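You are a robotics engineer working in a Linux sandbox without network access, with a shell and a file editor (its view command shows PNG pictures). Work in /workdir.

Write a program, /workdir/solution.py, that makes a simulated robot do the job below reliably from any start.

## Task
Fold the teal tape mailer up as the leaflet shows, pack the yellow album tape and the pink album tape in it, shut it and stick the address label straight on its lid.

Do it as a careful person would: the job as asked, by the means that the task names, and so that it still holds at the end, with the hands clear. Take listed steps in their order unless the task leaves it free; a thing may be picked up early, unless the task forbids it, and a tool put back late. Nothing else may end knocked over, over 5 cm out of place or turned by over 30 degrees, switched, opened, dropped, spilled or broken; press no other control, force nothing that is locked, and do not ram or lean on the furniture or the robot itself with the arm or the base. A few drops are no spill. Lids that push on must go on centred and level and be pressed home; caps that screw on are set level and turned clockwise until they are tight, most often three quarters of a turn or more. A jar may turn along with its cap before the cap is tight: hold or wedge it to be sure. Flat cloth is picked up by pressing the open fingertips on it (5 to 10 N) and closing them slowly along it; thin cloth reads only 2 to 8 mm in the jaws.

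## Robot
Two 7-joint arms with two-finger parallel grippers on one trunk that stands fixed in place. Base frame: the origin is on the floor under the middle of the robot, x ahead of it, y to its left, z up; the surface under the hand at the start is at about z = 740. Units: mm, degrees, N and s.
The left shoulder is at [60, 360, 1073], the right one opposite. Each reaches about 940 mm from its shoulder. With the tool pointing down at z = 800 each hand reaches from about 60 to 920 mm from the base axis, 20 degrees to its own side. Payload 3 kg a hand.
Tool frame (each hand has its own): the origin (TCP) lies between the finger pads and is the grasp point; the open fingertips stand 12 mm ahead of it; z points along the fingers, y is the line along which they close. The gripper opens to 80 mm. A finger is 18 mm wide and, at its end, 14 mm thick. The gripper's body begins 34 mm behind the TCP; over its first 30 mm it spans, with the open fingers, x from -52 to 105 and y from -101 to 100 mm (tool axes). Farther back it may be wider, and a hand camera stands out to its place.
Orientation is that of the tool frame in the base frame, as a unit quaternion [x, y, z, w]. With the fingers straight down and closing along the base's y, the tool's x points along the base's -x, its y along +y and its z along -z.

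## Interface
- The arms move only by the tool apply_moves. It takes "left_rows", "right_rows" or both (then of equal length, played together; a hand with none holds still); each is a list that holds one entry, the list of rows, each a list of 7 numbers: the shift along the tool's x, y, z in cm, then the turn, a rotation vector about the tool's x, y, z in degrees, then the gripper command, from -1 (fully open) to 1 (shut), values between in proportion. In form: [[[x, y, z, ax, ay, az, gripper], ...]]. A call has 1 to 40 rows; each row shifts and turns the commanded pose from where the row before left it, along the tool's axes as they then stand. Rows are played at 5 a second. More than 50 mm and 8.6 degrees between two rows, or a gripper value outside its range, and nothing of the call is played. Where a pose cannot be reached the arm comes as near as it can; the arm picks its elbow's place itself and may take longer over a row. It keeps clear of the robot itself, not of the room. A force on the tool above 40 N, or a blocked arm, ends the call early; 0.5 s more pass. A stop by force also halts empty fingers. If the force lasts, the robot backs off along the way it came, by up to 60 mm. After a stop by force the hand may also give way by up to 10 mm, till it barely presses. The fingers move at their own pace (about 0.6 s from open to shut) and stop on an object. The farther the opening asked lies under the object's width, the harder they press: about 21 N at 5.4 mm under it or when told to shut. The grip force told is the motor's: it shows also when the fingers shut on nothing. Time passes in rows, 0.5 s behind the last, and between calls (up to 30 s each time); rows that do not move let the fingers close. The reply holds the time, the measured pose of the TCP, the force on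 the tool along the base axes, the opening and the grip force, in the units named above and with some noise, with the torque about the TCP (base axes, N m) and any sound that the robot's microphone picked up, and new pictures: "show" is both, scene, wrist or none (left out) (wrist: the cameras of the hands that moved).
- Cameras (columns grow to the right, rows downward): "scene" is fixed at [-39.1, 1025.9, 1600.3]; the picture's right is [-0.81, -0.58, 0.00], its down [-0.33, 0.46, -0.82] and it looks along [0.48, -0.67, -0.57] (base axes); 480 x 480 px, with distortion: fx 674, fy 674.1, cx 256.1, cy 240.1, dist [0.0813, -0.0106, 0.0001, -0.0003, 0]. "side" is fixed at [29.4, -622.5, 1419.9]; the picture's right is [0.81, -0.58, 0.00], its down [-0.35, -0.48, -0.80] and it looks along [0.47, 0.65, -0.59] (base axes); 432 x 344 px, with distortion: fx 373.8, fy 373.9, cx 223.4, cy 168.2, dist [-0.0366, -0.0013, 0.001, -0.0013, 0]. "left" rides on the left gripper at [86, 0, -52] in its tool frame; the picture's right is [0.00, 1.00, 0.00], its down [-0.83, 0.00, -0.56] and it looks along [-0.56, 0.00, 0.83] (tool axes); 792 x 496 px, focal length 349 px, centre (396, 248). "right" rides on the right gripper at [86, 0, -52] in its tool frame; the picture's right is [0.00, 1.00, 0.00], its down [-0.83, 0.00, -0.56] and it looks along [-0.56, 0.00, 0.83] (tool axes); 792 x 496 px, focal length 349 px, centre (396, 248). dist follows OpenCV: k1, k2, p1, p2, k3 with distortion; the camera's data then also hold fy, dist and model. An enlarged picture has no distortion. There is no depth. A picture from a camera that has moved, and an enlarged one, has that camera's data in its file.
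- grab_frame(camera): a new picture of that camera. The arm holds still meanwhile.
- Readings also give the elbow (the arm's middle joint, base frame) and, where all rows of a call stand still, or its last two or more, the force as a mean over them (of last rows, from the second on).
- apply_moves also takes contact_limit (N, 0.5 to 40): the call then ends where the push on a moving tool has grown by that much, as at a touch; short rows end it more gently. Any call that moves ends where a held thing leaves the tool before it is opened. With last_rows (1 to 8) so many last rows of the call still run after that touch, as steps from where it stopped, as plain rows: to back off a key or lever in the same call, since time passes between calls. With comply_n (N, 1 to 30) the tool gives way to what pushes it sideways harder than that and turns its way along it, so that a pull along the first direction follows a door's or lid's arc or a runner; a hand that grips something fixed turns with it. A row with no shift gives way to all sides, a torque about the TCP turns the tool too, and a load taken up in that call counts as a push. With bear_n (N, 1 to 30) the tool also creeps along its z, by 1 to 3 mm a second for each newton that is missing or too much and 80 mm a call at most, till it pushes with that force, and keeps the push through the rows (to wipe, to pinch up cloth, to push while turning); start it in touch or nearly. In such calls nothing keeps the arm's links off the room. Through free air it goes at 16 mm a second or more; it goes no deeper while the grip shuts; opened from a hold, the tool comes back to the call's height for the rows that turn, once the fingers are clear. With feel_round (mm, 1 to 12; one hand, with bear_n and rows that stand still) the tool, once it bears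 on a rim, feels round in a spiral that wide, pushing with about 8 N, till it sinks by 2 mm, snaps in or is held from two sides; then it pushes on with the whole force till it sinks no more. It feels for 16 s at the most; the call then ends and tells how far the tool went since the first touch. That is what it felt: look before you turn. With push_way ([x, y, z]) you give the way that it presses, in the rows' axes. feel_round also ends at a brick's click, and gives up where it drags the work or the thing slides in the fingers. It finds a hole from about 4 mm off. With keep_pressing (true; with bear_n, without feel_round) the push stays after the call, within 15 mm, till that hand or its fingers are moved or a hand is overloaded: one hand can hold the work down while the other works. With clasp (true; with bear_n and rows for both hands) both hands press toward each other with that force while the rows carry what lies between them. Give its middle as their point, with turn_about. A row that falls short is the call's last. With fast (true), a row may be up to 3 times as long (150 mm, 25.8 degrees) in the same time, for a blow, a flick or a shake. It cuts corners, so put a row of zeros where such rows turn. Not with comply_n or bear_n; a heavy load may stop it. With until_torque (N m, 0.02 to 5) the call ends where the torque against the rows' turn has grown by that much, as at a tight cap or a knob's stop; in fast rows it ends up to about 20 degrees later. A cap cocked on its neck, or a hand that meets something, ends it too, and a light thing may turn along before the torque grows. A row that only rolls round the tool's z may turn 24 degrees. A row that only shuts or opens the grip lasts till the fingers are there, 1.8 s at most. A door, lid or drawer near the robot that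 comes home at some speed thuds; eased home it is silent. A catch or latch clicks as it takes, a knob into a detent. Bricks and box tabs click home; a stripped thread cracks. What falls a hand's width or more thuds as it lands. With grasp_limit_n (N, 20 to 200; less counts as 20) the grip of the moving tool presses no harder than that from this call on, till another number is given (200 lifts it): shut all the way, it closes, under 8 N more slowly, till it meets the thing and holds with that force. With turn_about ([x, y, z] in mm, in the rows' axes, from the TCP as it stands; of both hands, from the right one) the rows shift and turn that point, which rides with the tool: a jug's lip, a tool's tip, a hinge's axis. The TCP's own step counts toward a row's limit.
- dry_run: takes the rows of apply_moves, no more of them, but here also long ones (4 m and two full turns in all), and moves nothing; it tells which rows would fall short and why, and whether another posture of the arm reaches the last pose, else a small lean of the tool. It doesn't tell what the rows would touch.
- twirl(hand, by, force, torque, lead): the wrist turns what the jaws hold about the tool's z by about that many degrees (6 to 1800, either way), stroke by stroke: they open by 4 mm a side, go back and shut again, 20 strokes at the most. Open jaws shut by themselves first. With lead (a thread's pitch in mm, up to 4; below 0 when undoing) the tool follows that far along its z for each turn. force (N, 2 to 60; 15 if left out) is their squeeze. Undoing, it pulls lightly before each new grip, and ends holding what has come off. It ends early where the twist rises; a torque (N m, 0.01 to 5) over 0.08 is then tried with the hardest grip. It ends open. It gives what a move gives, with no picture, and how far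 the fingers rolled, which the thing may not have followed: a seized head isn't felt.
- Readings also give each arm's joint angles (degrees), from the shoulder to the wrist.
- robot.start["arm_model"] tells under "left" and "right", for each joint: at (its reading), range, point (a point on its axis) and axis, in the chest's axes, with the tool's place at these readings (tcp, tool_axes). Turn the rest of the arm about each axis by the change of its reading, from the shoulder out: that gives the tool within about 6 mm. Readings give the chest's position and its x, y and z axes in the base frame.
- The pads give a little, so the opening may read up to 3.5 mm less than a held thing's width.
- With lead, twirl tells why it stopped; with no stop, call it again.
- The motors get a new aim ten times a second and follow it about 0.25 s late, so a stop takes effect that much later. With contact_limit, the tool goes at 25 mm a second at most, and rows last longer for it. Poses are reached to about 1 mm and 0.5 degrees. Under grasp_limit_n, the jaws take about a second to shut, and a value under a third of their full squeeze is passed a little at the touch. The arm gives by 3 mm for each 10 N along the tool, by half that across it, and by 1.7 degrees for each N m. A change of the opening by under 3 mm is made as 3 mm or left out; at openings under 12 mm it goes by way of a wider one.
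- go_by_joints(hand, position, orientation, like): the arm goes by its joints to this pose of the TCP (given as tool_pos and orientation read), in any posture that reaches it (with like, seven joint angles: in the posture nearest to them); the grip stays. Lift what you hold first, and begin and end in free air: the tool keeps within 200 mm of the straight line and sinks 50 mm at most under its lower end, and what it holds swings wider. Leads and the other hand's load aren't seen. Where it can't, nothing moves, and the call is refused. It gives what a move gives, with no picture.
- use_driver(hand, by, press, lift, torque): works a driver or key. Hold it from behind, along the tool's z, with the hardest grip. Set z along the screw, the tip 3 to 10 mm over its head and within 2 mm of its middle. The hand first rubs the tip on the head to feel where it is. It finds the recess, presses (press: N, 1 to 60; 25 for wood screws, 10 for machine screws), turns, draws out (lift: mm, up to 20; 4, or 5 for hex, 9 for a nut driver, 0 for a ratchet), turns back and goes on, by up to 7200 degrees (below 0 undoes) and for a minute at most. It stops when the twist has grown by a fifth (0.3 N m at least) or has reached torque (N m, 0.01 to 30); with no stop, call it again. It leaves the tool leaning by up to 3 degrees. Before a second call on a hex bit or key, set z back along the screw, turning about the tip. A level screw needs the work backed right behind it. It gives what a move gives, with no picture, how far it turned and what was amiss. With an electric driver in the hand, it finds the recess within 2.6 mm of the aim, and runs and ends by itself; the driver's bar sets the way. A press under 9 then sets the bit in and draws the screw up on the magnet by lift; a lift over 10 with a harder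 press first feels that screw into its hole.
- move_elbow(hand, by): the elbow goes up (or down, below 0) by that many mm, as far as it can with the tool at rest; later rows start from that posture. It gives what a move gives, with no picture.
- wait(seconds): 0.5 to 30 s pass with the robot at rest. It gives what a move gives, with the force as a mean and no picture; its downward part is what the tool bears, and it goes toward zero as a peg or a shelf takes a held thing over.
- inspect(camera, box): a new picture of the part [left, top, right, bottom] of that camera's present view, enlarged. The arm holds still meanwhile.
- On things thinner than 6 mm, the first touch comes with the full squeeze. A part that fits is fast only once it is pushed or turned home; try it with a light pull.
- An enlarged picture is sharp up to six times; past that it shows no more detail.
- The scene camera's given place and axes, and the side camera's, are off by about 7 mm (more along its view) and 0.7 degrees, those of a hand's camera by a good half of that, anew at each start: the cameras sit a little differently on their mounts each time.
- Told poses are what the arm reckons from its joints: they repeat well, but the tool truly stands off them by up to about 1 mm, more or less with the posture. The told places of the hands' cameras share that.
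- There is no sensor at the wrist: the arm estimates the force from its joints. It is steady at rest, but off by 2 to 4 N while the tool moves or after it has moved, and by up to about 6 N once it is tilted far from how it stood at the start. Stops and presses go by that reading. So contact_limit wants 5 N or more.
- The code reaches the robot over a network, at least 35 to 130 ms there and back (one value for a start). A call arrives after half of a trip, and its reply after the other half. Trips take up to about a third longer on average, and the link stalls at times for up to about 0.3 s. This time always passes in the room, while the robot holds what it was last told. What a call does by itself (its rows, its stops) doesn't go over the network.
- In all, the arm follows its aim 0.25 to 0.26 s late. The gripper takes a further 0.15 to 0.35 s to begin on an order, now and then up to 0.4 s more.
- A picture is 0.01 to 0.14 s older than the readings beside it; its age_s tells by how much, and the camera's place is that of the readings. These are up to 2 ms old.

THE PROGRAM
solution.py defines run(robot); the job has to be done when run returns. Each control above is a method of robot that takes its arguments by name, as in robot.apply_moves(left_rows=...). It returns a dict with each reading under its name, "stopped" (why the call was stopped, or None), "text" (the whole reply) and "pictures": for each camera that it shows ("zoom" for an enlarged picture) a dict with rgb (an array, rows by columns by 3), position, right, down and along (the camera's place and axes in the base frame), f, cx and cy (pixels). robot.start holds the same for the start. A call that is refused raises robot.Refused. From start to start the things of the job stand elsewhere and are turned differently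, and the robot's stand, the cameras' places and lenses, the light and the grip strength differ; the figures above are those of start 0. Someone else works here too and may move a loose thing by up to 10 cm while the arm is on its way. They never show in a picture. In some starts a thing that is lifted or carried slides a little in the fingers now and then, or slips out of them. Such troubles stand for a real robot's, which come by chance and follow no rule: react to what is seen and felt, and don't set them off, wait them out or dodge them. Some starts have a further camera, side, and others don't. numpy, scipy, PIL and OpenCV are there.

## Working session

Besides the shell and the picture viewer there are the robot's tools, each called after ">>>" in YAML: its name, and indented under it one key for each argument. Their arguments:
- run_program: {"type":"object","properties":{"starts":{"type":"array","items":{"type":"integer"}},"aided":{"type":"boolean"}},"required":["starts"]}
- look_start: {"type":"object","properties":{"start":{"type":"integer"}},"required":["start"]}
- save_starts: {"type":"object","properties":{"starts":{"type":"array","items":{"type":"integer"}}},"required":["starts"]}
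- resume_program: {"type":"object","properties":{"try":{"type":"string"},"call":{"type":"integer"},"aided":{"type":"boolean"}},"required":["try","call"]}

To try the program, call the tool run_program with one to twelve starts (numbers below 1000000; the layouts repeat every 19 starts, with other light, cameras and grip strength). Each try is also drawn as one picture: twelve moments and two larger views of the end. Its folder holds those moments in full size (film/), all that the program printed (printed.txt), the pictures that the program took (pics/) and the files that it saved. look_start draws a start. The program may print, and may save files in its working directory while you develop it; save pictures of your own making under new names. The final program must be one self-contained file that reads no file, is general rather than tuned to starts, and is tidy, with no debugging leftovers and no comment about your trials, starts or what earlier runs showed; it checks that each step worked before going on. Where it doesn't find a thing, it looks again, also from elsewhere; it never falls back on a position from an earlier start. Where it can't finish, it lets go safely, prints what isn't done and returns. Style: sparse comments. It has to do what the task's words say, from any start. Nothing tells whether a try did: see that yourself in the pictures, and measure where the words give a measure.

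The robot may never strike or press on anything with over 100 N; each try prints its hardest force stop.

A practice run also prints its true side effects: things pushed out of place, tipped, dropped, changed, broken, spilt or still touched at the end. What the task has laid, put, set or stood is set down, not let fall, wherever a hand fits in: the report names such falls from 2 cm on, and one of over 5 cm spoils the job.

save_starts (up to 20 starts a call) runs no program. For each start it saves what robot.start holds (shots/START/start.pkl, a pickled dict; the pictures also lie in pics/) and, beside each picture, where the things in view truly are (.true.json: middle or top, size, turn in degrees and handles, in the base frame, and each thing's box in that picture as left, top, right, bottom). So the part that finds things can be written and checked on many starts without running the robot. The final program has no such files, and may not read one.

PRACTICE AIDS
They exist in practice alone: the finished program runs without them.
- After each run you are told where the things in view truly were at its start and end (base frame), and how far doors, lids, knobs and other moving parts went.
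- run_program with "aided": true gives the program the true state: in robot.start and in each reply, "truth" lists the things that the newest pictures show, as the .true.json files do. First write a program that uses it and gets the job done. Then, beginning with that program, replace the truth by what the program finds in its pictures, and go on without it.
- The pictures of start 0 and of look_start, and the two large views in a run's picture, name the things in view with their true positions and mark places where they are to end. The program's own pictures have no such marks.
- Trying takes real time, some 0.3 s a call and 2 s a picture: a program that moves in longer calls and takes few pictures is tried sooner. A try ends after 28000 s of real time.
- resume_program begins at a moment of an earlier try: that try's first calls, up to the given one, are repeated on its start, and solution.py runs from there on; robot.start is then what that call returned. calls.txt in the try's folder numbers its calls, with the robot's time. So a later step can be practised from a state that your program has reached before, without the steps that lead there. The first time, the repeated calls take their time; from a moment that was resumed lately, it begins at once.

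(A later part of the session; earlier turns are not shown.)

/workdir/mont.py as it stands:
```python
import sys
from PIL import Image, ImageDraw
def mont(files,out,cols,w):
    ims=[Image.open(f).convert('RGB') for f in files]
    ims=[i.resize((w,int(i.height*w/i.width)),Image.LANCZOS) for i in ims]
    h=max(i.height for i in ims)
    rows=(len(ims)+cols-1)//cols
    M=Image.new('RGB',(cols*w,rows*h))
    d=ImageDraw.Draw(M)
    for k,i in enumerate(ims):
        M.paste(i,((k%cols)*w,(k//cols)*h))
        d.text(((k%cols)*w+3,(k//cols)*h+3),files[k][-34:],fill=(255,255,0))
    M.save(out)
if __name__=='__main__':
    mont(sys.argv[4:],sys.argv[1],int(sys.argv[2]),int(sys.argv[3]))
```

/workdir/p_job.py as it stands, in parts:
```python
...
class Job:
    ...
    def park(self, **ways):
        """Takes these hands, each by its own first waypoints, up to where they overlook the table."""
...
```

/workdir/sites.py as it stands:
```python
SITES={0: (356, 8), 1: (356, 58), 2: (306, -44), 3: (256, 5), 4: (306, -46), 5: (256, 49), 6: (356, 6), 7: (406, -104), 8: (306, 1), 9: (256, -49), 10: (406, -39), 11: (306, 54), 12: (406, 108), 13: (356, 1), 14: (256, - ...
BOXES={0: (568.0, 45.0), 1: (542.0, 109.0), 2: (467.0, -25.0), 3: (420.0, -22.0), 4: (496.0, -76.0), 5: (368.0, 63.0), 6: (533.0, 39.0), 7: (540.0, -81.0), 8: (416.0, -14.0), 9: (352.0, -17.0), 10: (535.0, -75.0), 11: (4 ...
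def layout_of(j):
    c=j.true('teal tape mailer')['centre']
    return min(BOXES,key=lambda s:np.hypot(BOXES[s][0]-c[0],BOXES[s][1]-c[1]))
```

>>> run_program:
  starts: [15,16,5,3,8,9,14,4,17,13]
  aided: true

```text
start 15: the program ran to its end; ended at 24 s after 24 calls; force stops 0; side effects: none; picture: runs/079_start15/film.png
truly, at the start (base frame, mm): teal tape mailer middle [386.0, -57.0, 741.0], turned -97.0 degrees; yellow album tape middle [417.0, -445.0, 783.0], turned 135.0 degrees; teal tape mailer inside top [390.0, -57.0, 743.0], turned -97.0 degrees; pink album tape middle [367.0, -494.0, 783.0], turned 135.0 degrees; address label middle [274.0, 281.0, 815.0], turned -69.0 degrees; pickup leaflet middle [626.0, -470.0, 873.0], turned 90.0 degrees; teal tape mailer left lid wing middle [570.0, 21.0, 741.0], turned to 0.0 degrees (shut 90.0, open 0.0); teal tape mailer left back ear middle [485.0, 42.0, 741.0], turned to 0.0 degrees (shut 90.0, open 0.0); teal tape mailer lid middle [558.0, -78.0, 741.0], turned to -0.0 degrees (shut 90.0, open 0.0); power tube middle [435.0, -607.0, 794.0], turned -90.0 degrees; mailer leaflet middle [595.0, 274.0, 873.0], turned -88.0 degrees; teal tape mailer tuck flap middle [639.0, -88.0, 741.0], turned to -0.0 degrees (shut 90.0, open 0.0); teal tape mailer back wall middle [473.0, -67.0, 741.0], turned to -0.0 degrees (shut 90.0, open 0.0); blue pole magnet middle [765.0, 28.0, 759.0], turned 90.0 degrees; blue pole magnet middle [765.0, 55.0, 759.0], turned 90.0 degrees; red pole magnet middle [765.0, 1.0, 759.0], turned 90.0 degrees
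truly, at the end (base frame, mm): teal tape mailer middle [386.0, -57.0, 741.0], turned -97.0 degrees; yellow album tape middle [417.0, -445.0, 783.0], turned 135.0 degrees; teal tape mailer inside top [390.0, -57.0, 743.0], turned -97.0 degrees; pink album tape middle [367.0, -494.0, 783.0], turned 135.0 degrees; address label middle [274.0, 281.0, 815.0], turned -69.0 degrees; teal tape mailer right inner wall middle [364.0, -241.0, 741.0], turned to 0.0 degrees (shut 90.0, open 0.0); tape holder middle [392.0, -470.0, 751.0], turned 135.0 degrees; teal tape mailer right wall top middle [368.0, -208.0, 741.0], turned to 0.0 degrees (shut 90.0, open 0.0); teal tape mailer right outer wall middle [372.0, -175.0, 741.0], turned to -0.0 degrees (shut 90.0, open 0.0); pickup leaflet middle [626.0, -470.0, 873.0], turned 90.0 degrees; teal tape mailer right back ear middle [458.0, -176.0, 741.0], turned to 0.0 degrees (shut 90.0, open 0.0); power tube middle [435.0, -607.0, 794.0], turned -90.0 degrees; teal tape mailer right lid wing middle [546.0, -177.0, 741.0], turned to 0.0 degrees (shut 90.0, open 0.0); teal tape mailer right front ear middle [288.0, -155.0, 741.0], turned to -0.0 degrees (shut 90.0, open 0.0); preamp tube middle [370.0, -607.0, 780.0], turned -90.0 degrees; orange mini cable middle [448.0, 585.0, 742.0]
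truly, parts that move: teal tape mailer left lid wing turns from 90 (shut) to 0 (open) degrees: 0 at the start, 0 to 0 on the way, 0 at the end; teal tape mailer left back ear turns from 90 (shut) to 0 (open) degrees: 0 at the start, 0 to 0 on the way, 0 at the end; teal tape mailer lid turns from 90 (shut) to 0 (open) degrees: -0 at the start, -0 to -0 on the way, -0 at the end; teal tape mailer tuck flap turns from 90 (shut) to 0 (open) degrees: -0 at the start, -0 to -0 on the way, -0 at the end; teal tape mailer back wall turns from 90 (shut) to 0 (open) degrees: -0 at the start, -0 to -0 on the way, -0 at the end; teal tape mailer right inner wall turns from 90 (shut) to 0 (open) degrees: 0 at the start, 0 to 0 on the way, 0 at the end; teal tape mailer right wall top turns from 90 (shut) to 0 (open) degrees: 0 at the start, 0 to 0 on the way, 0 at the end; teal tape mailer right outer wall turns from 90 (shut) to 0 (open) degrees: -0 at the start, -0 to -0 on the way, -0 at the end

start 16: the program ran to its end; ended at 23 s after 24 calls; force stops 0; side effects: none; picture: runs/079_start16/film.png
truly, at the start (base frame, mm): teal tape mailer middle [447.0, 59.0, 741.0], turned -82.0 degrees; yellow album tape middle [433.0, -266.0, 783.0], turned 82.0 degrees; teal tape mailer inside top [451.0, 59.0, 743.0], turned -82.0 degrees; pink album tape middle [364.0, -256.0, 783.0], turned 82.0 degrees; address label middle [343.0, 410.0, 815.0], turned -93.0 degrees; teal tape mailer left back ear middle [517.0, 179.0, 741.0], turned to 0.0 degrees (shut 90.0, open 0.0); teal tape mailer left outer wall middle [431.0, 177.0, 741.0], turned to -0.0 degrees (shut 90.0, open 0.0); teal tape mailer left wall top middle [426.0, 210.0, 741.0],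 turned to 0.0 degrees (shut 90.0, open 0.0); teal tape mailer left inner wall middle [422.0, 243.0, 741.0], turned to 0.0 degrees (shut 90.0, open 0.0); teal tape mailer left lid wing middle [605.0, 181.0, 741.0], turned to 0.0 degrees (shut 90.0, open 0.0); teal tape mailer left front ear middle [347.0, 156.0, 741.0], turned to -0.0 degrees (shut 90.0, open 0.0); teal tape mailer back wall middle [533.0, 70.0, 741.0], turned to -0.0 degrees (shut 90.0, open 0.0); teal tape mailer lid middle [618.0, 82.0, 741.0], turned to -0.0 degrees (shut 90.0, open 0.0); teal tape mailer right inner wall middle [472.0, -126.0, 741.0], turned to 0.0 degrees (shut 90.0, open 0.0); teal tape mailer front wall middle [361.0, 47.0, 741.0], turned to 0.0 degrees (shut 90.0, open 0.0); label feeder middle [380.0, 408.0, 777.0], turned -93.0 degrees
truly, at the end (base frame, mm): teal tape mailer middle [447.0, 59.0, 741.0], turned -82.0 degrees; yellow album tape middle [433.0, -266.0, 783.0], turned 82.0 degrees; teal tape mailer inside top [451.0, 59.0, 743.0], turned -82.0 degrees; pink album tape middle [364.0, -256.0, 783.0], turned 82.0 degrees; address label middle [343.0, 410.0, 815.0], turned -93.0 degrees; tape holder middle [399.0, -261.0, 751.0], turned 82.0 degrees; teal tape mailer right inner wall middle [472.0, -126.0, 741.0], turned to 0.0 degrees (shut 90.0, open 0.0); teal tape mailer right wall top middle [467.0, -93.0, 741.0], turned to 0.0 degrees (shut 90.0, open 0.0); teal tape mailer right front ear middle [377.0, -62.0, 741.0], turned to -0.0 degrees (shut 90.0, open 0.0); teal tape mailer right outer wall middle [463.0, -59.0, 741.0], turned to -0.0 degrees (shut 90.0, open 0.0); mailer leaflet middle [661.0, 434.0, 873.0], turned -87.0 degrees; teal tape mailer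 right back ear middle [546.0, -39.0, 741.0], turned to 0.0 degrees (shut 90.0, open 0.0); power tube middle [485.0, -457.0, 794.0], turned -90.0 degrees; preamp tube middle [420.0, -457.0, 780.0], turned -90.0 degrees; pickup leaflet middle [676.0, -320.0, 873.0], turned 90.0 degrees; teal tape mailer front wall middle [361.0, 47.0, 741.0], turned to 0.0 degrees (shut 90.0, open 0.0)
truly, parts that move: teal tape mailer left back ear turns from 90 (shut) to 0 (open) degrees: 0 at the start, 0 to 0 on the way, 0 at the end; teal tape mailer left outer wall turns from 90 (shut) to 0 (open) degrees: -0 at the start, -0 to -0 on the way, -0 at the end; teal tape mailer left wall top turns from 90 (shut) to 0 (open) degrees: 0 at the start, 0 to 0 on the way, 0 at the end; teal tape mailer left inner wall turns from 90 (shut) to 0 (open) degrees: 0 at the start, 0 to 0 on the way, 0 at the end; teal tape mailer left lid wing turns from 90 (shut) to 0 (open) degrees: 0 at the start, 0 to 0 on the way, 0 at the end; teal tape mailer left front ear turns from 90 (shut) to 0 (open) degrees: -0 at the start, -0 to -0 on the way, -0 at the end; teal tape mailer back wall turns from 90 (shut) to 0 (open) degrees: -0 at the start, -0 to -0 on the way, -0 at the end; teal tape mailer lid turns from 90 (shut) to 0 (open) degrees: -0 at the start, -0 to -0 on the way, -0 at the end

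start 5: the program ran to its end; ended at 22 s after 24 calls; force stops 0; side effects: none; picture: runs/079_start5/film.png
truly, at the start (base frame, mm): teal tape mailer middle [368.0, 63.0, 741.0], turned -91.0 degrees; yellow album tape middle [434.0, -268.0, 783.0], turned 147.0 degrees; teal tape mailer inside top [372.0, 63.0, 743.0], turned -91.0 degrees; pink album tape middle [395.0, -326.0, 783.0], turned 147.0 degrees; address label middle [355.0, 348.0, 815.0], turned -74.0 degrees; pickup leaflet middle [676.0, -320.0, 873.0], turned 90.0 degrees; label feeder middle [392.0, 358.0, 777.0], turned -74.0 degrees; tape holder middle [415.0, -297.0, 751.0], turned 147.0 degrees; teal tape mailer left back ear middle [457.0, 171.0, 741.0], turned to 0.0 degrees (shut 90.0, open 0.0); power tube middle [485.0, -457.0, 794.0], turned -90.0 degrees; teal tape mailer left lid wing middle [544.0, 158.0, 741.0], turned to 0.0 degrees (shut 90.0, open 0.0); mailer leaflet middle [633.0, 435.0, 873.0], turned -90.0 degrees; teal tape mailer left inner wall middle [373.0, 249.0, 741.0], turned to 0.0 degrees (shut 90.0, open 0.0); teal tape mailer left wall top middle [372.0, 216.0, 741.0], turned to 0.0 degrees (shut 90.0, open 0.0); teal tape mailer left outer wall middle [371.0, 182.0, 741.0], turned to -0.0 degrees (shut 90.0, open 0.0); preamp tube middle [420.0, -457.0, 780.0], turned -90.0 degrees
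truly, at the end (base frame, mm): teal tape mailer middle [368.0, 63.0, 741.0], turned -91.0 degrees; yellow album tape middle [434.0, -268.0, 783.0], turned 147.0 degrees; teal tape mailer inside top [372.0, 63.0, 743.0], turned -91.0 degrees; pink album tape middle [395.0, -326.0, 783.0], turned 147.0 degrees; address label middle [355.0, 348.0, 815.0], turned -74.0 degrees; teal tape mailer right inner wall middle [364.0, -123.0, 741.0], turned to 0.0 degrees (shut 90.0, open 0.0); tape holder middle [415.0, -297.0, 751.0], turned 147.0 degrees; teal tape mailer right wall top middle [365.0, -90.0, 741.0], turned to 0.0 degrees (shut 90.0, open 0.0); mailer leaflet middle [633.0, 435.0, 873.0], turned -90.0 degrees; teal tape mailer right outer wall middle [366.0, -56.0, 741.0], turned to -0.0 degrees (shut 90.0, open 0.0); teal tape mailer right back ear middle [451.0, -49.0, 741.0], turned to 0.0 degrees (shut 90.0, open 0.0); teal tape mailer right front ear middle [280.0, -45.0, 741.0], turned to -0.0 degrees (shut 90.0, open 0.0); teal tape mailer right lid wing middle [539.0, -41.0, 741.0], turned to 0.0 degrees (shut 90.0, open 0.0); power tube middle [485.0, -457.0, 794.0], turned -90.0 degrees; preamp tube middle [420.0, -457.0, 780.0], turned -90.0 degrees; pickup leaflet middle [676.0, -320.0, 873.0], turned 90.0 degrees
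truly, parts that move: teal tape mailer left back ear turns from 90 (shut) to 0 (open) degrees: 0 at the start, 0 to 0 on the way, 0 at the end; teal tape mailer left lid wing turns from 90 (shut) to 0 (open) degrees: 0 at the start, 0 to 0 on the way, 0 at the end; teal tape mailer left inner wall turns from 90 (shut) to 0 (open) degrees: 0 at the start, 0 to 0 on the way, 0 at the end; teal tape mailer left wall top turns from 90 (shut) to 0 (open) degrees: 0 at the start, 0 to 0 on the way, 0 at the end; teal tape mailer left outer wall turns from 90 (shut) to 0 (open) degrees: -0 at the start, -0 to -0 on the way, -0 at the end; teal tape mailer right inner wall turns from 90 (shut) to 0 (open) degrees: 0 at the start, 0 to 0 on the way, 0 at the end; teal tape mailer left front ear turns from 90 (shut) to 0 (open) degrees: -0 at the start, -0 to -0 on the way, -0 at the end; teal tape mailer right wall top turns from 90 (shut) to 0 (open) degrees: 0 at the start, 0 to 0 on the way, 0 at the end

start 3: the program ran to its end; ended at 24 s after 24 calls; force stops 0; side effects: none; picture: runs/079_start3/film.png
truly, at the start (base frame, mm): teal tape mailer middle [420.0, -22.0, 741.0], turned -91.0 degrees; yellow album tape middle [397.0, -316.0, 783.0], turned -99.0 degrees; teal tape mailer inside top [424.0, -22.0, 743.0], turned -91.0 degrees; pink album tape middle [466.0, -327.0, 783.0], turned -99.0 degrees; address label middle [374.0, 387.0, 815.0], turned -125.0 degrees; pickup leaflet middle [676.0, -370.0, 873.0], turned 90.0 degrees; mailer leaflet middle [650.0, 381.0, 873.0], turned -89.0 degrees; power tube middle [485.0, -507.0, 794.0], turned -90.0 degrees; teal tape mailer left lid wing middle [595.0, 74.0, 741.0], turned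 to 0.0 degrees (shut 90.0, open 0.0); teal tape mailer left back ear middle [508.0, 86.0, 741.0], turned to 0.0 degrees (shut 90.0, open 0.0); tape holder middle [431.0, -321.0, 751.0], turned -99.0 degrees; teal tape mailer left inner wall middle [423.0, 164.0, 741.0], turned to 0.0 degrees (shut 90.0, open 0.0); teal tape mailer left wall top middle [423.0, 130.0, 741.0], turned to 0.0 degrees (shut 90.0, open 0.0); preamp tube middle [420.0, -507.0, 780.0], turned -90.0 degrees; teal tape mailer left outer wall middle [422.0, 97.0, 741.0], turned to -0.0 degrees (shut 90.0, open 0.0); rectifier tube middle [485.0, -565.0, 788.0], turned -90.0 degrees
truly, at the end (base frame, mm): teal tape mailer middle [420.0, -22.0, 741.0], turned -91.0 degrees; yellow album tape middle [397.0, -316.0, 783.0], turned -99.0 degrees; teal tape mailer inside top [424.0, -22.0, 743.0], turned -91.0 degrees; pink album tape middle [466.0, -327.0, 783.0], turned -99.0 degrees; address label middle [374.0, 387.0, 815.0], turned -125.0 degrees; teal tape mailer right inner wall middle [417.0, -209.0, 741.0], turned to 0.0 degrees (shut 90.0, open 0.0); teal tape mailer right wall top middle [418.0, -175.0, 741.0], turned to 0.0 degrees (shut 90.0, open 0.0); tape holder middle [431.0, -321.0, 751.0], turned -99.0 degrees; teal tape mailer right outer wall middle [419.0, -141.0, 741.0], turned to -0.0 degrees (shut 90.0, open 0.0); teal tape mailer right front ear middle [333.0, -131.0, 741.0], turned to -0.0 degrees (shut 90.0, open 0.0); teal tape mailer right back ear middle [504.0, -134.0, 741.0], turned to 0.0 degrees (shut 90.0, open 0.0); mailer leaflet middle [650.0, 381.0, 873.0], turned -89.0 degrees; teal tape mailer right lid wing middle [592.0, -125.0, 741.0], turned to 0.0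 degrees (shut 90.0, open 0.0); teal tape mailer front wall middle [334.0, -21.0, 741.0], turned to 0.0 degrees (shut 90.0, open 0.0); power tube middle [485.0, -507.0, 794.0], turned -90.0 degrees; teal tape mailer back wall middle [508.0, -24.0, 741.0], turned to -0.0 degrees (shut 90.0, open 0.0)
truly, parts that move: teal tape mailer left lid wing turns from 90 (shut) to 0 (open) degrees: 0 at the start, 0 to 0 on the way, 0 at the end; teal tape mailer left back ear turns from 90 (shut) to 0 (open) degrees: 0 at the start, 0 to 0 on the way, 0 at the end; teal tape mailer left inner wall turns from 90 (shut) to 0 (open) degrees: 0 at the start, 0 to 0 on the way, 0 at the end; teal tape mailer left wall top turns from 90 (shut) to 0 (open) degrees: 0 at the start, 0 to 0 on the way, 0 at the end; teal tape mailer left outer wall turns from 90 (shut) to 0 (open) degrees: -0 at the start, -0 to -0 on the way, -0 at the end; teal tape mailer right inner wall turns from 90 (shut) to 0 (open) degrees: 0 at the start, 0 to 0 on the way, 0 at the end; teal tape mailer right wall top turns from 90 (shut) to 0 (open) degrees: 0 at the start, 0 to 0 on the way, 0 at the end; teal tape mailer right outer wall turns from 90 (shut) to 0 (open) degrees: -0 at the start, -0 to -0 on the way, -0 at the end

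start 8: the program ran to its end; ended at 22 s after 24 calls; force stops 0; side effects: none; picture: runs/079_start8/film.png
truly, at the start (base frame, mm): teal tape mailer middle [416.0, -14.0, 741.0], turned -74.0 degrees; yellow album tape middle [494.0, -341.0, 783.0], turned 144.0 degrees; teal tape mailer inside top [420.0, -12.0, 743.0], turned -74.0 degrees; pink album tape middle [452.0, -398.0, 783.0], turned 144.0 degrees; address label middle [394.0, 393.0, 815.0], turned -93.0 degrees; tape holder middle [473.0, -369.0, 751.0], turned 144.0 degrees; power tube middle [535.0, -507.0, 794.0], turned -90.0 degrees; preamp tube middle [470.0, -507.0, 780.0], turned -90.0 degrees; pickup leaflet middle [726.0, -370.0, 873.0], turned 90.0 degrees; teal tape mailer right inner wall middle [466.0, -193.0, 741.0], turned to 0.0 degrees (shut 90.0, open 0.0); rectifier tube middle [535.0, -565.0, 788.0], turned -90.0 degrees; preamp tube middle [470.0, -565.0, 780.0], turned -90.0 degrees; teal tape mailer right wall top middle [457.0, -161.0, 741.0], turned to 0.0 degrees (shut 90.0, open 0.0); mailer leaflet middle [695.0, 379.0, 873.0], turned -95.0 degrees; tube block middle [490.0, -565.0, 750.0], turned -90.0 degrees; teal tape mailer right outer wall middle [448.0, -128.0, 741.0], turned to -0.0 degrees (shut 90.0, open 0.0)
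truly, at the end (base frame, mm): teal tape mailer middle [416.0, -14.0, 741.0], turned -74.0 degrees; yellow album tape middle [494.0, -341.0, 783.0], turned 144.0 degrees; teal tape mailer inside top [420.0, -12.0, 743.0], turned -74.0 degrees; pink album tape middle [452.0, -398.0, 783.0], turned 144.0 degrees; address label middle [394.0, 393.0, 815.0], turned -93.0 degrees; teal tape mailer right inner wall middle [466.0, -193.0, 741.0], turned to 0.0 degrees (shut 90.0, open 0.0); teal tape mailer right wall top middle [457.0, -161.0, 741.0], turned to 0.0 degrees (shut 90.0, open 0.0); teal tape mailer right front ear middle [363.0, -143.0, 741.0], turned to -0.0 degrees (shut 90.0, open 0.0); teal tape mailer right outer wall middle [448.0, -128.0, 741.0], turned to -0.0 degrees (shut 90.0, open 0.0); tape holder middle [473.0, -369.0, 751.0], turned 144.0 degrees; teal tape mailer right back ear middle [528.0, -96.0, 741.0], turned to 0.0 degrees (shut 90.0, open 0.0); teal tape mailer front wall middle [332.0, -37.0, 741.0], turned to 0.0 degrees (shut 90.0, open 0.0); mailer leaflet middle [695.0, 379.0, 873.0], turned -95.0 degrees; label feeder middle [432.0, 391.0, 777.0], turned -93.0 degrees; preamp tube middle [470.0, -507.0, 780.0], turned -90.0 degrees; power tube middle [535.0, -507.0, 794.0], turned -90.0 degrees
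truly, parts that move: teal tape mailer right inner wall turns from 90 (shut) to 0 (open) degrees: 0 at the start, 0 to 0 on the way, 0 at the end; teal tape mailer right wall top turns from 90 (shut) to 0 (open) degrees: 0 at the start, 0 to 0 on the way, 0 at the end; teal tape mailer right outer wall turns from 90 (shut) to 0 (open) degrees: -0 at the start, -0 to -0 on the way, -0 at the end; teal tape mailer left inner wall turns from 90 (shut) to 0 (open) degrees: 0 at the start, 0 to 0 on the way, 0 at the end; teal tape mailer right front ear turns from 90 (shut) to 0 (open) degrees: -0 at the start, -0 to -0 on the way, -0 at the end; teal tape mailer left wall top turns from 90 (shut) to 0 (open) degrees: 0 at the start, 0 to 0 on the way, 0 at the end; teal tape mailer left outer wall turns from 90 (shut) to 0 (open) degrees: -0 at the start, -0 to -0 on the way, -0 at the end; teal tape mailer left back ear turns from 90 (shut) to 0 (open) degrees: 0 at the start, 0 to 0 on the way, 0 at the end

start 9: the program ran to its end; ended at 23 s after 24 calls; force stops 0; side effects: none; picture: runs/079_start9/film.png
truly, at the start (base frame, mm): teal tape mailer middle [352.0, -17.0, 741.0], turned -101.0 degrees; yellow album tape middle [461.0, -409.0, 783.0], turned 2.0 degrees; teal tape mailer inside top [355.0, -18.0, 743.0], turned -101.0 degrees; pink album tape middle [458.0, -339.0, 783.0], turned 2.0 degrees; address label middle [395.0, 273.0, 815.0], turned -90.0 degrees; pickup leaflet middle [676.0, -420.0, 873.0], turned 90.0 degrees; mailer leaflet middle [635.0, 331.0, 873.0], turned -84.0 degrees; teal tape mailer left lid wing middle [541.0, 46.0, 741.0], turned to 0.0 degrees (shut 90.0, open 0.0); blue pole magnet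 middle [815.0, 105.0, 759.0], turned 90.0 degrees; tape holder middle [460.0, -374.0, 751.0], turned 2.0 degrees; red pole magnet middle [815.0, 132.0, 759.0], turned 90.0 degrees; blue pole magnet middle [815.0, 78.0, 759.0], turned 90.0 degrees; blue pole magnet middle [815.0, 159.0, 759.0], turned 90.0 degrees; red pole magnet middle [815.0, 51.0, 759.0], turned 90.0 degrees; teal tape mailer left back ear middle [457.0, 74.0, 741.0], turned to 0.0 degrees (shut 90.0, open 0.0); teal tape mailer tuck flap middle [601.0, -67.0, 741.0], turned to -0.0 degrees (shut 90.0, open 0.0)
truly, at the end (base frame, mm): teal tape mailer middle [352.0, -17.0, 741.0], turned -101.0 degrees; yellow album tape middle [461.0, -409.0, 783.0], turned 2.0 degrees; teal tape mailer inside top [355.0, -18.0, 743.0], turned -101.0 degrees; pink album tape middle [458.0, -339.0, 783.0], turned 2.0 degrees; address label middle [395.0, 273.0, 815.0], turned -90.0 degrees; tape holder middle [460.0, -374.0, 751.0], turned 2.0 degrees; teal tape mailer right inner wall middle [315.0, -200.0, 741.0], turned to 0.0 degrees (shut 90.0, open 0.0); teal tape mailer right back ear middle [414.0, -142.0, 741.0], turned to 0.0 degrees (shut 90.0, open 0.0); teal tape mailer right wall top middle [321.0, -167.0, 741.0], turned to 0.0 degrees (shut 90.0, open 0.0); teal tape mailer right lid wing middle [502.0, -149.0, 741.0], turned to 0.0 degrees (shut 90.0, open 0.0); teal tape mailer right outer wall middle [328.0, -134.0, 741.0], turned to -0.0 degrees (shut 90.0, open 0.0); mailer leaflet middle [635.0, 331.0, 873.0], turned -84.0 degrees; power tube middle [485.0, -557.0, 794.0], turned -90.0 degrees; preamp tube middle [420.0, -557.0, 780.0], turned -90.0 degrees; pickup leaflet middle [676.0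, -420.0, 873.0], turned 90.0 degrees; teal tape mailer right front ear middle [246.0, -108.0, 741.0], turned to -0.0 degrees (shut 90.0, open 0.0)
truly, parts that move: teal tape mailer left lid wing turns from 90 (shut) to 0 (open) degrees: 0 at the start, 0 to 0 on the way, 0 at the end; teal tape mailer left back ear turns from 90 (shut) to 0 (open) degrees: 0 at the start, 0 to 0 on the way, 0 at the end; teal tape mailer tuck flap turns from 90 (shut) to 0 (open) degrees: -0 at the start, -0 to -0 on the way, -0 at the end; teal tape mailer left inner wall turns from 90 (shut) to 0 (open) degrees: 0 at the start, 0 to 0 on the way, 0 at the end; teal tape mailer right back ear turns from 90 (shut) to 0 (open) degrees: 0 at the start, 0 to 0 on the way, 0 at the end; teal tape mailer right inner wall turns from 90 (shut) to 0 (open) degrees: 0 at the start, 0 to 0 on the way, 0 at the end; teal tape mailer left wall top turns from 90 (shut) to 0 (open) degrees: 0 at the start, 0 to 0 on the way, 0 at the end; teal tape mailer right wall top turns from 90 (shut) to 0 (open) degrees: 0 at the start, 0 to 0 on the way, 0 at the end

start 14: the program ran to its end; ended at 25 s after 24 calls; force stops 0; side effects: none; picture: runs/079_start14/film.png
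truly, at the start (base frame, mm): teal tape mailer middle [408.0, -47.0, 741.0], turned -116.0 degrees; yellow album tape middle [348.0, -454.0, 783.0], turned -178.0 degrees; teal tape mailer inside top [411.0, -49.0, 743.0], turned -116.0 degrees; pink album tape middle [351.0, -524.0, 783.0], turned -178.0 degrees; address label middle [405.0, 247.0, 815.0], turned -102.0 degrees; pickup leaflet middle [676.0, -470.0, 873.0], turned 90.0 degrees; teal tape mailer left back ear middle [533.0, 13.0, 741.0], turned to 0.0 degrees (shut 90.0, open 0.0); teal tape mailer left lid wing middle [607.0, -35.0, 741.0], turned to 0.0 degrees (shut 90.0, open 0.0); teal tape mailer back wall middle [486.0, -86.0, 741.0], turned to -0.0 degrees (shut 90.0, open 0.0); power tube middle [485.0, -607.0, 794.0], turned -90.0 degrees; teal tape mailer lid middle [563.0, -124.0, 741.0], turned to -0.0 degrees (shut 90.0, open 0.0); teal tape mailer left outer wall middle [460.0, 59.0, 741.0], turned to -0.0 degrees (shut 90.0, open 0.0); teal tape mailer left wall top middle [475.0, 90.0, 741.0], turned to 0.0 degrees (shut 90.0, open 0.0); teal tape mailer left inner wall middle [490.0, 120.0, 741.0], turned to 0.0 degrees (shut 90.0, open 0.0); teal tape mailer tuck flap middle [636.0, -160.0, 741.0], turned to -0.0 degrees (shut 90.0, open 0.0); preamp tube middle [420.0, -607.0, 780.0], turned -90.0 degrees
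truly, at the end (base frame, mm): teal tape mailer middle [408.0, -47.0, 741.0], turned -116.0 degrees; yellow album tape middle [348.0, -454.0, 783.0], turned -178.0 degrees; teal tape mailer inside top [411.0, -49.0, 743.0], turned -116.0 degrees; pink album tape middle [351.0, -524.0, 783.0], turned -178.0 degrees; address label middle [405.0, 247.0, 815.0], turned -102.0 degrees; teal tape mailer right inner wall middle [326.0, -214.0, 741.0], turned to 0.0 degrees (shut 90.0, open 0.0); teal tape mailer right back ear middle [436.0, -184.0, 741.0], turned to 0.0 degrees (shut 90.0, open 0.0); teal tape mailer right wall top middle [340.0, -185.0, 741.0], turned to 0.0 degrees (shut 90.0, open 0.0); tape holder middle [350.0, -489.0, 751.0], turned -178.0 degrees; teal tape mailer right lid wing middle [519.0, -213.0, 741.0], turned to 0.0 degrees (shut 90.0, open 0.0); teal tape mailer right outer wall middle [355.0, -154.0, 741.0], turned to -0.0 degrees (shut 90.0, open 0.0); orange mini cable middle [498.0, 585.0, 742.0]; power tube middle [485.0, -607.0, 794.0], turned -90.0 degrees; pickup leaflet middle [676.0, -470.0, 873.0], turned 90.0 degrees; preamp tube middle [420.0, -607.0, 780.0], turned -90.0 degrees; teal tape mailer right front ear middle [282.0, -108.0, 741.0], turned to -0.0 degrees (shut 90.0, open 0.0)
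truly, parts that move: teal tape mailer left back ear turns from 90 (shut) to 0 (open) degrees: 0 at the start, 0 to 0 on the way, 0 at the end; teal tape mailer left lid wing turns from 90 (shut) to 0 (open) degrees: 0 at the start, 0 to 0 on the way, 0 at the end; teal tape mailer back wall turns from 90 (shut) to 0 (open) degrees: -0 at the start, -0 to -0 on the way, -0 at the end; teal tape mailer lid turns from 90 (shut) to 0 (open) degrees: -0 at the start, -0 to -0 on the way, -0 at the end; teal tape mailer left outer wall turns from 90 (shut) to 0 (open) degrees: -0 at the start, -0 to -0 on the way, -0 at the end; teal tape mailer left wall top turns from 90 (shut) to 0 (open) degrees: 0 at the start, 0 to 0 on the way, 0 at the end; teal tape mailer left inner wall turns from 90 (shut) to 0 (open) degrees: 0 at the start, 0 to 0 on the way, 0 at the end; teal tape mailer tuck flap turns from 90 (shut) to 0 (open) degrees: -0 at the start, -0 to -0 on the way, -0 at the end

start 4: the program ran to its end; ended at 22 s after 24 calls; force stops 0; side effects: none; picture: runs/079_start4/film.png
truly, at the start (base frame, mm): teal tape mailer middle [496.0, -76.0, 741.0], turned -85.0 degrees; yellow album tape middle [464.0, -345.0, 783.0], turned 172.0 degrees; teal tape mailer inside top [500.0, -75.0, 743.0], turned -85.0 degrees; pink album tape middle [454.0, -415.0, 783.0], turned 172.0 degrees; address label middle [415.0, 279.0, 815.0], turned -87.0 degrees; tape holder middle [459.0, -380.0, 751.0], turned 172.0 degrees; preamp tube middle [470.0, -557.0, 780.0], turned -90.0 degrees; power tube middle [535.0, -557.0, 794.0], turned -90.0 degrees; teal tape mailer right inner wall middle [511.0, -261.0, 741.0], turned to 0.0 degrees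 (shut 90.0, open 0.0); preamp tube middle [470.0, -615.0, 780.0], turned -90.0 degrees; mailer leaflet middle [713.0, 335.0, 873.0], turned -86.0 degrees; rectifier tube middle [535.0, -615.0, 788.0], turned -90.0 degrees; teal tape mailer right wall top middle [508.0, -228.0, 741.0], turned to 0.0 degrees (shut 90.0, open 0.0); tube block middle [490.0, -615.0, 750.0], turned -90.0 degrees; teal tape mailer left back ear middle [572.0, 41.0, 741.0], turned to 0.0 degrees (shut 90.0, open 0.0); pickup leaflet middle [726.0, -420.0, 873.0], turned 90.0 degrees
truly, at the end (base frame, mm): teal tape mailer middle [496.0, -76.0, 741.0], turned -85.0 degrees; yellow album tape middle [464.0, -345.0, 783.0], turned 172.0 degrees; teal tape mailer inside top [500.0, -75.0, 743.0], turned -85.0 degrees; pink album tape middle [454.0, -415.0, 783.0], turned 172.0 degrees; address label middle [415.0, 279.0, 815.0], turned -87.0 degrees; teal tape mailer right front ear middle [419.0, -192.0, 741.0], turned to -0.0 degrees (shut 90.0, open 0.0); tape holder middle [459.0, -380.0, 751.0], turned 172.0 degrees; teal tape mailer right inner wall middle [511.0, -261.0, 741.0], turned to 0.0 degrees (shut 90.0, open 0.0); teal tape mailer right wall top middle [508.0, -228.0, 741.0], turned to 0.0 degrees (shut 90.0, open 0.0); teal tape mailer right outer wall middle [505.0, -194.0, 741.0], turned to -0.0 degrees (shut 90.0, open 0.0); teal tape mailer front wall middle [409.0, -83.0, 741.0], turned to 0.0 degrees (shut 90.0, open 0.0); teal tape mailer right back ear middle [590.0, -178.0, 741.0], turned to 0.0 degrees (shut 90.0, open 0.0); preamp tube middle [470.0, -557.0, 780.0], turned -90.0 degrees; orange mini plug middle [451.0, 616.0, 745.0], turned -90.0 degrees; orange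 mini cable middle [548.0, 635.0, 742.0]; power tube middle [535.0, -557.0, 794.0], turned -90.0 degrees
truly, parts that move: teal tape mailer right inner wall turns from 90 (shut) to 0 (open) degrees: 0 at the start, 0 to 0 on the way, 0 at the end; teal tape mailer right wall top turns from 90 (shut) to 0 (open) degrees: 0 at the start, 0 to 0 on the way, 0 at the end; teal tape mailer left back ear turns from 90 (shut) to 0 (open) degrees: 0 at the start, 0 to 0 on the way, 0 at the end; teal tape mailer right front ear turns from 90 (shut) to 0 (open) degrees: -0 at the start, -0 to -0 on the way, -0 at the end; teal tape mailer right outer wall turns from 90 (shut) to 0 (open) degrees: -0 at the start, -0 to -0 on the way, -0 at the end; teal tape mailer left inner wall turns from 90 (shut) to 0 (open) degrees: 0 at the start, 0 to 0 on the way, 0 at the end; teal tape mailer front wall turns from 90 (shut) to 0 (open) degrees: 0 at the start, 0 to 0 on the way, 0 at the end; teal tape mailer left wall top turns from 90 (shut) to 0 (open) degrees: 0 at the start, 0 to 0 on the way, 0 at the end

start 17: the program ran to its end; ended at 23 s after 24 calls; force stops 0; side effects: none; picture: runs/079_start17/film.png
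truly, at the start (base frame, mm): teal tape mailer middle [496.0, 36.0, 741.0], turned -82.0 degrees; yellow album tape middle [452.0, -258.0, 783.0], turned -153.0 degrees; teal tape mailer inside top [500.0, 36.0, 743.0], turned -82.0 degrees; pink album tape middle [484.0, -320.0, 783.0], turned -153.0 degrees; address label middle [428.0, 400.0, 815.0], turned -96.0 degrees; teal tape mailer left outer wall middle [480.0, 154.0, 741.0], turned to -0.0 degrees (shut 90.0, open 0.0); teal tape mailer left wall top middle [476.0, 187.0, 741.0], turned to 0.0 degrees (shut 90.0, open 0.0); teal tape mailer left inner wall middle [471.0, 220.0, 741.0], turned to 0.0 degrees (shut 90.0, open 0.0); teal tape mailer left back ear middle [566.0, 156.0, 741.0], turned to 0.0 degrees (shut 90.0, open 0.0); teal tape mailer left front ear middle [396.0, 134.0, 741.0], turned to -0.0 degrees (shut 90.0, open 0.0); tape holder middle [468.0, -289.0, 751.0], turned -153.0 degrees; pickup leaflet middle [726.0, -320.0, 873.0], turned 90.0 degrees; teal tape mailer back wall middle [582.0, 48.0, 741.0], turned to -0.0 degrees (shut 90.0, open 0.0); teal tape mailer front wall middle [410.0, 24.0, 741.0], turned to 0.0 degrees (shut 90.0, open 0.0); power tube middle [535.0, -457.0, 794.0], turned -90.0 degrees; teal tape mailer left lid wing middle [654.0, 158.0, 741.0], turned to 0.0 degrees (shut 90.0, open 0.0)
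truly, at the end (base frame, mm): teal tape mailer middle [496.0, 36.0, 741.0], turned -82.0 degrees; yellow album tape middle [452.0, -258.0, 783.0], turned -153.0 degrees; teal tape mailer inside top [500.0, 36.0, 743.0], turned -82.0 degrees; pink album tape middle [484.0, -320.0, 783.0], turned -153.0 degrees; address label middle [428.0, 400.0, 815.0], turned -96.0 degrees; teal tape mailer right front ear middle [426.0, -84.0, 741.0], turned to -0.0 degrees (shut 90.0, open 0.0); tape holder middle [468.0, -289.0, 751.0], turned -153.0 degrees; teal tape mailer right inner wall middle [521.0, -149.0, 741.0], turned to 0.0 degrees (shut 90.0, open 0.0); teal tape mailer right wall top middle [516.0, -116.0, 741.0], turned to 0.0 degrees (shut 90.0, open 0.0); teal tape mailer right outer wall middle [512.0, -82.0, 741.0], turned to -0.0 degrees (shut 90.0, open 0.0); mailer leaflet middle [708.0, 422.0, 873.0], turned -85.0 degrees; teal tape mailer front wall middle [410.0, 24.0, 741.0], turned to 0.0 degrees (shut 90.0, open 0.0); label feeder middle [466.0, 396.0, 777.0], turned -96.0 degrees; teal tape mailer right back ear middle [595.0, -62.0, 741.0], turned to 0.0 degrees (shut 90.0, open 0.0); preamp tube middle [470.0, -457.0, 780.0], turned -90.0 degrees; power tube middle [535.0, -457.0, 794.0], turned -90.0 degrees
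truly, parts that move: teal tape mailer left outer wall turns from 90 (shut) to 0 (open) degrees: -0 at the start, -0 to -0 on the way, -0 at the end; teal tape mailer left wall top turns from 90 (shut) to 0 (open) degrees: 0 at the start, 0 to 0 on the way, 0 at the end; teal tape mailer left inner wall turns from 90 (shut) to 0 (open) degrees: 0 at the start, 0 to 0 on the way, 0 at the end; teal tape mailer left back ear turns from 90 (shut) to 0 (open) degrees: 0 at the start, 0 to 0 on the way, 0 at the end; teal tape mailer left front ear turns from 90 (shut) to 0 (open) degrees: -0 at the start, -0 to -0 on the way, -0 at the end; teal tape mailer back wall turns from 90 (shut) to 0 (open) degrees: -0 at the start, -0 to -0 on the way, -0 at the end; teal tape mailer front wall turns from 90 (shut) to 0 (open) degrees: 0 at the start, 0 to 0 on the way, 0 at the end; teal tape mailer left lid wing turns from 90 (shut) to 0 (open) degrees: 0 at the start, 0 to 0 on the way, 0 at the end

start 13: the program ran to its end; ended at 21 s after 24 calls; force stops 0; side effects: none; picture: runs/079_start13/film.png
truly, at the start (base frame, mm): teal tape mailer middle [436.0, 10.0, 741.0], turned -91.0 degrees; yellow album tape middle [579.0, -417.0, 783.0], turned 18.0 degrees; teal tape mailer inside top [440.0, 10.0, 743.0], turned -91.0 degrees; pink album tape middle [557.0, -350.0, 783.0], turned 18.0 degrees; address label middle [460.0, 348.0, 815.0], turned -95.0 degrees; teal tape mailer right inner wall middle [433.0, -176.0, 741.0], turned to 0.0 degrees (shut 90.0, open 0.0); teal tape mailer right wall top middle [433.0, -143.0, 741.0], turned to 0.0 degrees (shut 90.0, open 0.0); teal tape mailer left lid wing middle [611.0, 106.0,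 741.0], turned to 0.0 degrees (shut 90.0, open 0.0); tape holder middle [568.0, -384.0, 751.0], turned 18.0 degrees; teal tape mailer right outer wall middle [434.0, -109.0, 741.0], turned to -0.0 degrees (shut 90.0, open 0.0); teal tape mailer right back ear middle [520.0, -102.0, 741.0], turned to 0.0 degrees (shut 90.0, open 0.0); teal tape mailer left back ear middle [523.0, 118.0, 741.0], turned to 0.0 degrees (shut 90.0, open 0.0); teal tape mailer tuck flap middle [690.0, 5.0, 741.0], turned to -0.0 degrees (shut 90.0, open 0.0); teal tape mailer lid middle [608.0, 7.0, 741.0], turned to -0.0 degrees (shut 90.0, open 0.0); mailer leaflet middle [759.0, 382.0, 873.0], turned -83.0 degrees; teal tape mailer right front ear middle [348.0, -99.0, 741.0], turned to -0.0 degrees (shut 90.0, open 0.0)
truly, at the end (base frame, mm): teal tape mailer middle [436.0, 10.0, 741.0], turned -91.0 degrees; yellow album tape middle [579.0, -417.0, 783.0], turned 18.0 degrees; teal tape mailer inside top [440.0, 10.0, 743.0], turned -91.0 degrees; pink album tape middle [557.0, -350.0, 783.0], turned 18.0 degrees; address label middle [460.0, 348.0, 815.0], turned -95.0 degrees; teal tape mailer right inner wall middle [433.0, -176.0, 741.0], turned to 0.0 degrees (shut 90.0, open 0.0); teal tape mailer right wall top middle [433.0, -143.0, 741.0], turned to 0.0 degrees (shut 90.0, open 0.0); teal tape mailer right outer wall middle [434.0, -109.0, 741.0], turned to -0.0 degrees (shut 90.0, open 0.0); teal tape mailer right front ear middle [348.0, -99.0, 741.0], turned to -0.0 degrees (shut 90.0, open 0.0); teal tape mailer right back ear middle [520.0, -102.0, 741.0], turned to 0.0 degrees (shut 90.0, open 0.0); tape holder middle [568.0, -384.0, 751.0], turned 18.0 degrees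; teal tape mailer right lid wing middle [607.0, -93.0, 741.0], turned to 0.0 degrees (shut 90.0, open 0.0); label feeder middle [497.0, 344.0, 777.0], turned -95.0 degrees; orange mini plug middle [501.0, 666.0, 745.0], turned -90.0 degrees; teal tape mailer front wall middle [349.0, 11.0, 741.0], turned to -0.0 degrees (shut 90.0, open 0.0); preamp tube middle [520.0, -507.0, 780.0], turned -90.0 degrees
truly, parts that move: teal tape mailer right inner wall turns from 90 (shut) to 0 (open) degrees: 0 at the start, 0 to 0 on the way, 0 at the end; teal tape mailer right wall top turns from 90 (shut) to 0 (open) degrees: 0 at the start, 0 to 0 on the way, 0 at the end; teal tape mailer left lid wing turns from 90 (shut) to 0 (open) degrees: 0 at the start, 0 to 0 on the way, 0 at the end; teal tape mailer right outer wall turns from 90 (shut) to 0 (open) degrees: -0 at the start, -0 to -0 on the way, -0 at the end; teal tape mailer right back ear turns from 90 (shut) to 0 (open) degrees: 0 at the start, 0 to 0 on the way, 0 at the end; teal tape mailer left back ear turns from 90 (shut) to 0 (open) degrees: 0 at the start, 0 to 0 on the way, 0 at the end; teal tape mailer tuck flap turns from 90 (shut) to 0 (open) degrees: -0 at the start, -0 to -0 on the way, -0 at the end; teal tape mailer lid turns from 90 (shut) to 0 (open) degrees: -0 at the start, -0 to -0 on the way, -0 at the end
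```

```bash
cd /workdir && mkdir -p data && cat > keep.sh <<'E'
#!/bin/bash
for d in runs/$1_*; do n=$(basename $d); mkdir -p data/$n; cp -r $d/pics/* data/$n/ 2>/dev/null; cp $d/known.pkl data/$n/ 2>/dev/null; done
E
chmod +x keep.sh; ./keep.sh 079; ls data/079_start15
head -12 runs/079_start16/dry.txt | cut -c1-420
```

```text
000_left.json
000_left.png
000_right.json
000_right.png
000_scene.json
000_scene.png
000_side.json
000_side.png
005_left.json
005_left.png
006_right.json
006_right.png
009_left.json
009_left.png
010_right.json
010_right.png
015_left.json
015_left.png
016_right.json
016_right.png
known.pkl
left -40 232 left hand would fall short: row 1, 2, 3, 4, 5 (row 1: the arm would meet the robot's body; short by 26.0 mm and 11.0 degrees; another posture of the arm reaches the last pose)
left -20 188 left hand would fall short: row 1, 2, 3, 4, 5 (row 1: the arm would meet the robot's body; short by 26.0 mm and 11.0 degrees; another posture of the arm reaches the last pose)
left 0 189 left hand would fall short: row 1, 2, 3, 4, 5 (row 1: the arm would meet the robot's body; short by 26.0 mm and 11.0 degrees; another posture of the arm reaches the last pose)
left 20 235 left hand would fall short: row 1, 2, 3, 4, 5 (row 1: the arm would meet the robot's body; short by 26.0 mm and 11.0 degrees; another posture of the arm reaches the last pose)
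right -15 854 right hand would fall short: row 1, 2, 3, 4, 5 (row 1: the arm would meet the other arm; short by 26.0 mm and 3.0 degrees; no clear posture reaches the last pose from here)
right 0 797 right hand would fall short: row 1, 2, 3, 4, 5 (row 1: the arm would meet the other arm; short by 26.0 mm and 3.0 degrees; no clear posture reaches the last pose from here; it does with the tool turned by [19.0, 20.0, 11.0] degrees about the base axes)
right 10 759 right hand would fall short: row 1, 2, 3, 4, 5 (row 1: the arm would meet the other arm; short by 26.0 mm and 3.0 degrees; no clear posture reaches the last pose from here; it does with the tool turned by [9.0, 10.0, 7.0] degrees about the base axes)
right 20 724 right hand would fall short: row 1, 2, 3, 4, 5 (row 1: the arm would meet the other arm; short by 26.0 mm and 3.0 degrees; no clear posture reaches the last pose from here; it does with the tool turned by [-2.0, 14.0, 4.0] degrees about the base axes)
right 30 693 right hand would fall short: row 1, 2, 3, 4, 5 (row 1: the arm would meet the other arm; short by 26.0 mm and 3.0 degrees; another posture of the arm reaches the last pose)
right 40 667 right hand would fall short: row 1, 2 (row 1: the arm would meet the other arm; short by 26.0 mm and 3.0 degrees; another posture of the arm reaches the last pose)
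{'stopped': 'None', 'text': 'right hand would fall short: row 1, 2 (row 1: the arm would meet the other arm; short by 26.0 mm and', 'right hand would fall short': 'row 1, 2 (row 1: the arm would meet the other arm; short by 26.0 mm and 3.0 degrees; another posture', 'truth': "[{'name': 'teal tape mailer', 'centre': [447.0, 59.0, 741.0], 'size': [176.0, 113.0, 3.0], 'yaw': -8", 'pictures': '{}'}
```

```bash
cd /workdir && for s in 15 16 5 3 8 9 14 4 17 13; do echo "== $s: $(head -10 runs/079_start$s/dry.txt | sed -E 's/ (left|right) hand would fall short: row//; s/\(row [0-9]: //; s/the arm would meet the robot.s body/BODY/; s/the arm would meet the other arm/ARM/; s/; short by.*degrees; / /; s/another posture of the arm reaches the last pose\)/alt/; s/no clear posture.*/none/; s/, //g; s/^left /l/; s/^right /r/' | cut -c1-48 | tr '\n' '|')"; done; python3 mont.py v/a.png 3 530 data/079_start16/005_left.png data/079_start16/009_left.png data/079_start16/015_left.png data/079_start16/006_right.png data/079_start16/010_right.png data/079_start16/016_right.png
```

```text
== 15: l-40 321 12 BODY alt|l-20 245 12345 BODY alt|l0 170 12345 BODY none|l20 119 12345 BODY none|r-15 666 2345 ARM none|r0 614 every row is in reach|r10 583 every row is in reach|r20 556 every row is in reach|r30 536 every row is in reach|r40 522 every row is in reach|
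== 16: l-40 232 12345 BODY alt|l-20 188 12345 BODY alt|l0 189 12345 BODY alt|l20 235 12345 BODY alt|r-15 854 12345 ARM none|r0 797 12345 ARM none|r10 759 12345 ARM none|r20 724 12345 ARM none|r30 693 12345 ARM alt|r40 667 12 ARM alt|
== 5: l-40 322 12 BODY alt|l-20 253 12345 BODY alt|l0 201 12345 BODY alt|l20 189 12345 BODY alt|r-15 757 2345 ARM none|r0 706 2345 ARM none|r10 675 every row is in reach|r20 647 every row is in reach|r30 626 every row is in reach|r40 611 every row is in reach|
== 3: l-40 194 2345 BODY alt|l-20 198 2345 BODY alt|l0 247 2345 BODY alt|l20 317 2345 BODY alt|r-15 895 12345 the arm is stretched none|r0 842 12345 the arm is stretched none|r10 805 12345 the arm is stretched none|r20 769 12345 the arm is stretched none|r30 735 12345 the arm is stretched none|r40 704 12345 the arm is stretched alt|
== 8: l-40 282 2345 BODY alt|l-20 239 2345 BODY alt|l0 234 2345 BODY alt|l20 269 2345 BODY alt|r-15 850 12345 the arm is stretched none|r0 793 12345 the arm is stretched alt|r10 756 12345 the arm is stretched alt|r20 722 1 the arm is stretched alt|r30 692 1 the arm is stretched alt|r40 668 1 the arm is stretched alt|
== 9: l-40 354 every row is in reach|l-20 291 every row is in reach|l0 247 2345 BODY alt|l20 241 2345 BODY alt|r-15 730 34 ARM alt|r0 674 every row is in reach|r10 639 every row is in reach|r20 607 every row is in reach|r30 580 every row is in reach|r40 559 every row is in reach|
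== 14: l-40 345 every row is in reach|l-20 289 every row is in reach|l0 260 every row is in reach|l20 268 2345 BODY alt|r-15 733 every row is in reach|r0 675 every row is in reach|r10 638 every row is in reach|r20 603 every row is in reach|r30 572 every row is in reach|r40 547 every row is in reach|
== 4: l-40 373 every row is in reach|l-20 310 every row is in reach|l0 266 every row is in reach|l20 256 2345 BODY alt|r-15 736 every row is in reach|r0 681 every row is in reach|r10 647 every row is in reach|r20 617 every row is in reach|r30 592 every row is in reach|r40 574 every row is in reach|
== 17: l-40 301 every row is in reach|l-20 267 2 BODY alt|l0 269 2345 BODY alt|l20 308 2345 BODY alt|r-15 873 12345 the arm is stretched none|r0 815 12345 the arm is stretched none|r10 778 12 the arm is stretched alt|r20 744 12 the arm is stretched alt|r30 714 12 the arm is stretched alt|r40 689 1 the arm is stretched alt|
== 13: l-40 351 every row is in reach|l-20 308 every row is in reach|l0 295 every row is in reach|l20 319 2 BODY alt|r-15 832 2345 the arm is stretched none|r0 776 every row is in reach|r10 740 every row is in reach|r20 707 every row is in reach|r30 679 every row is in reach|r40 656 every row is in reach|
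```

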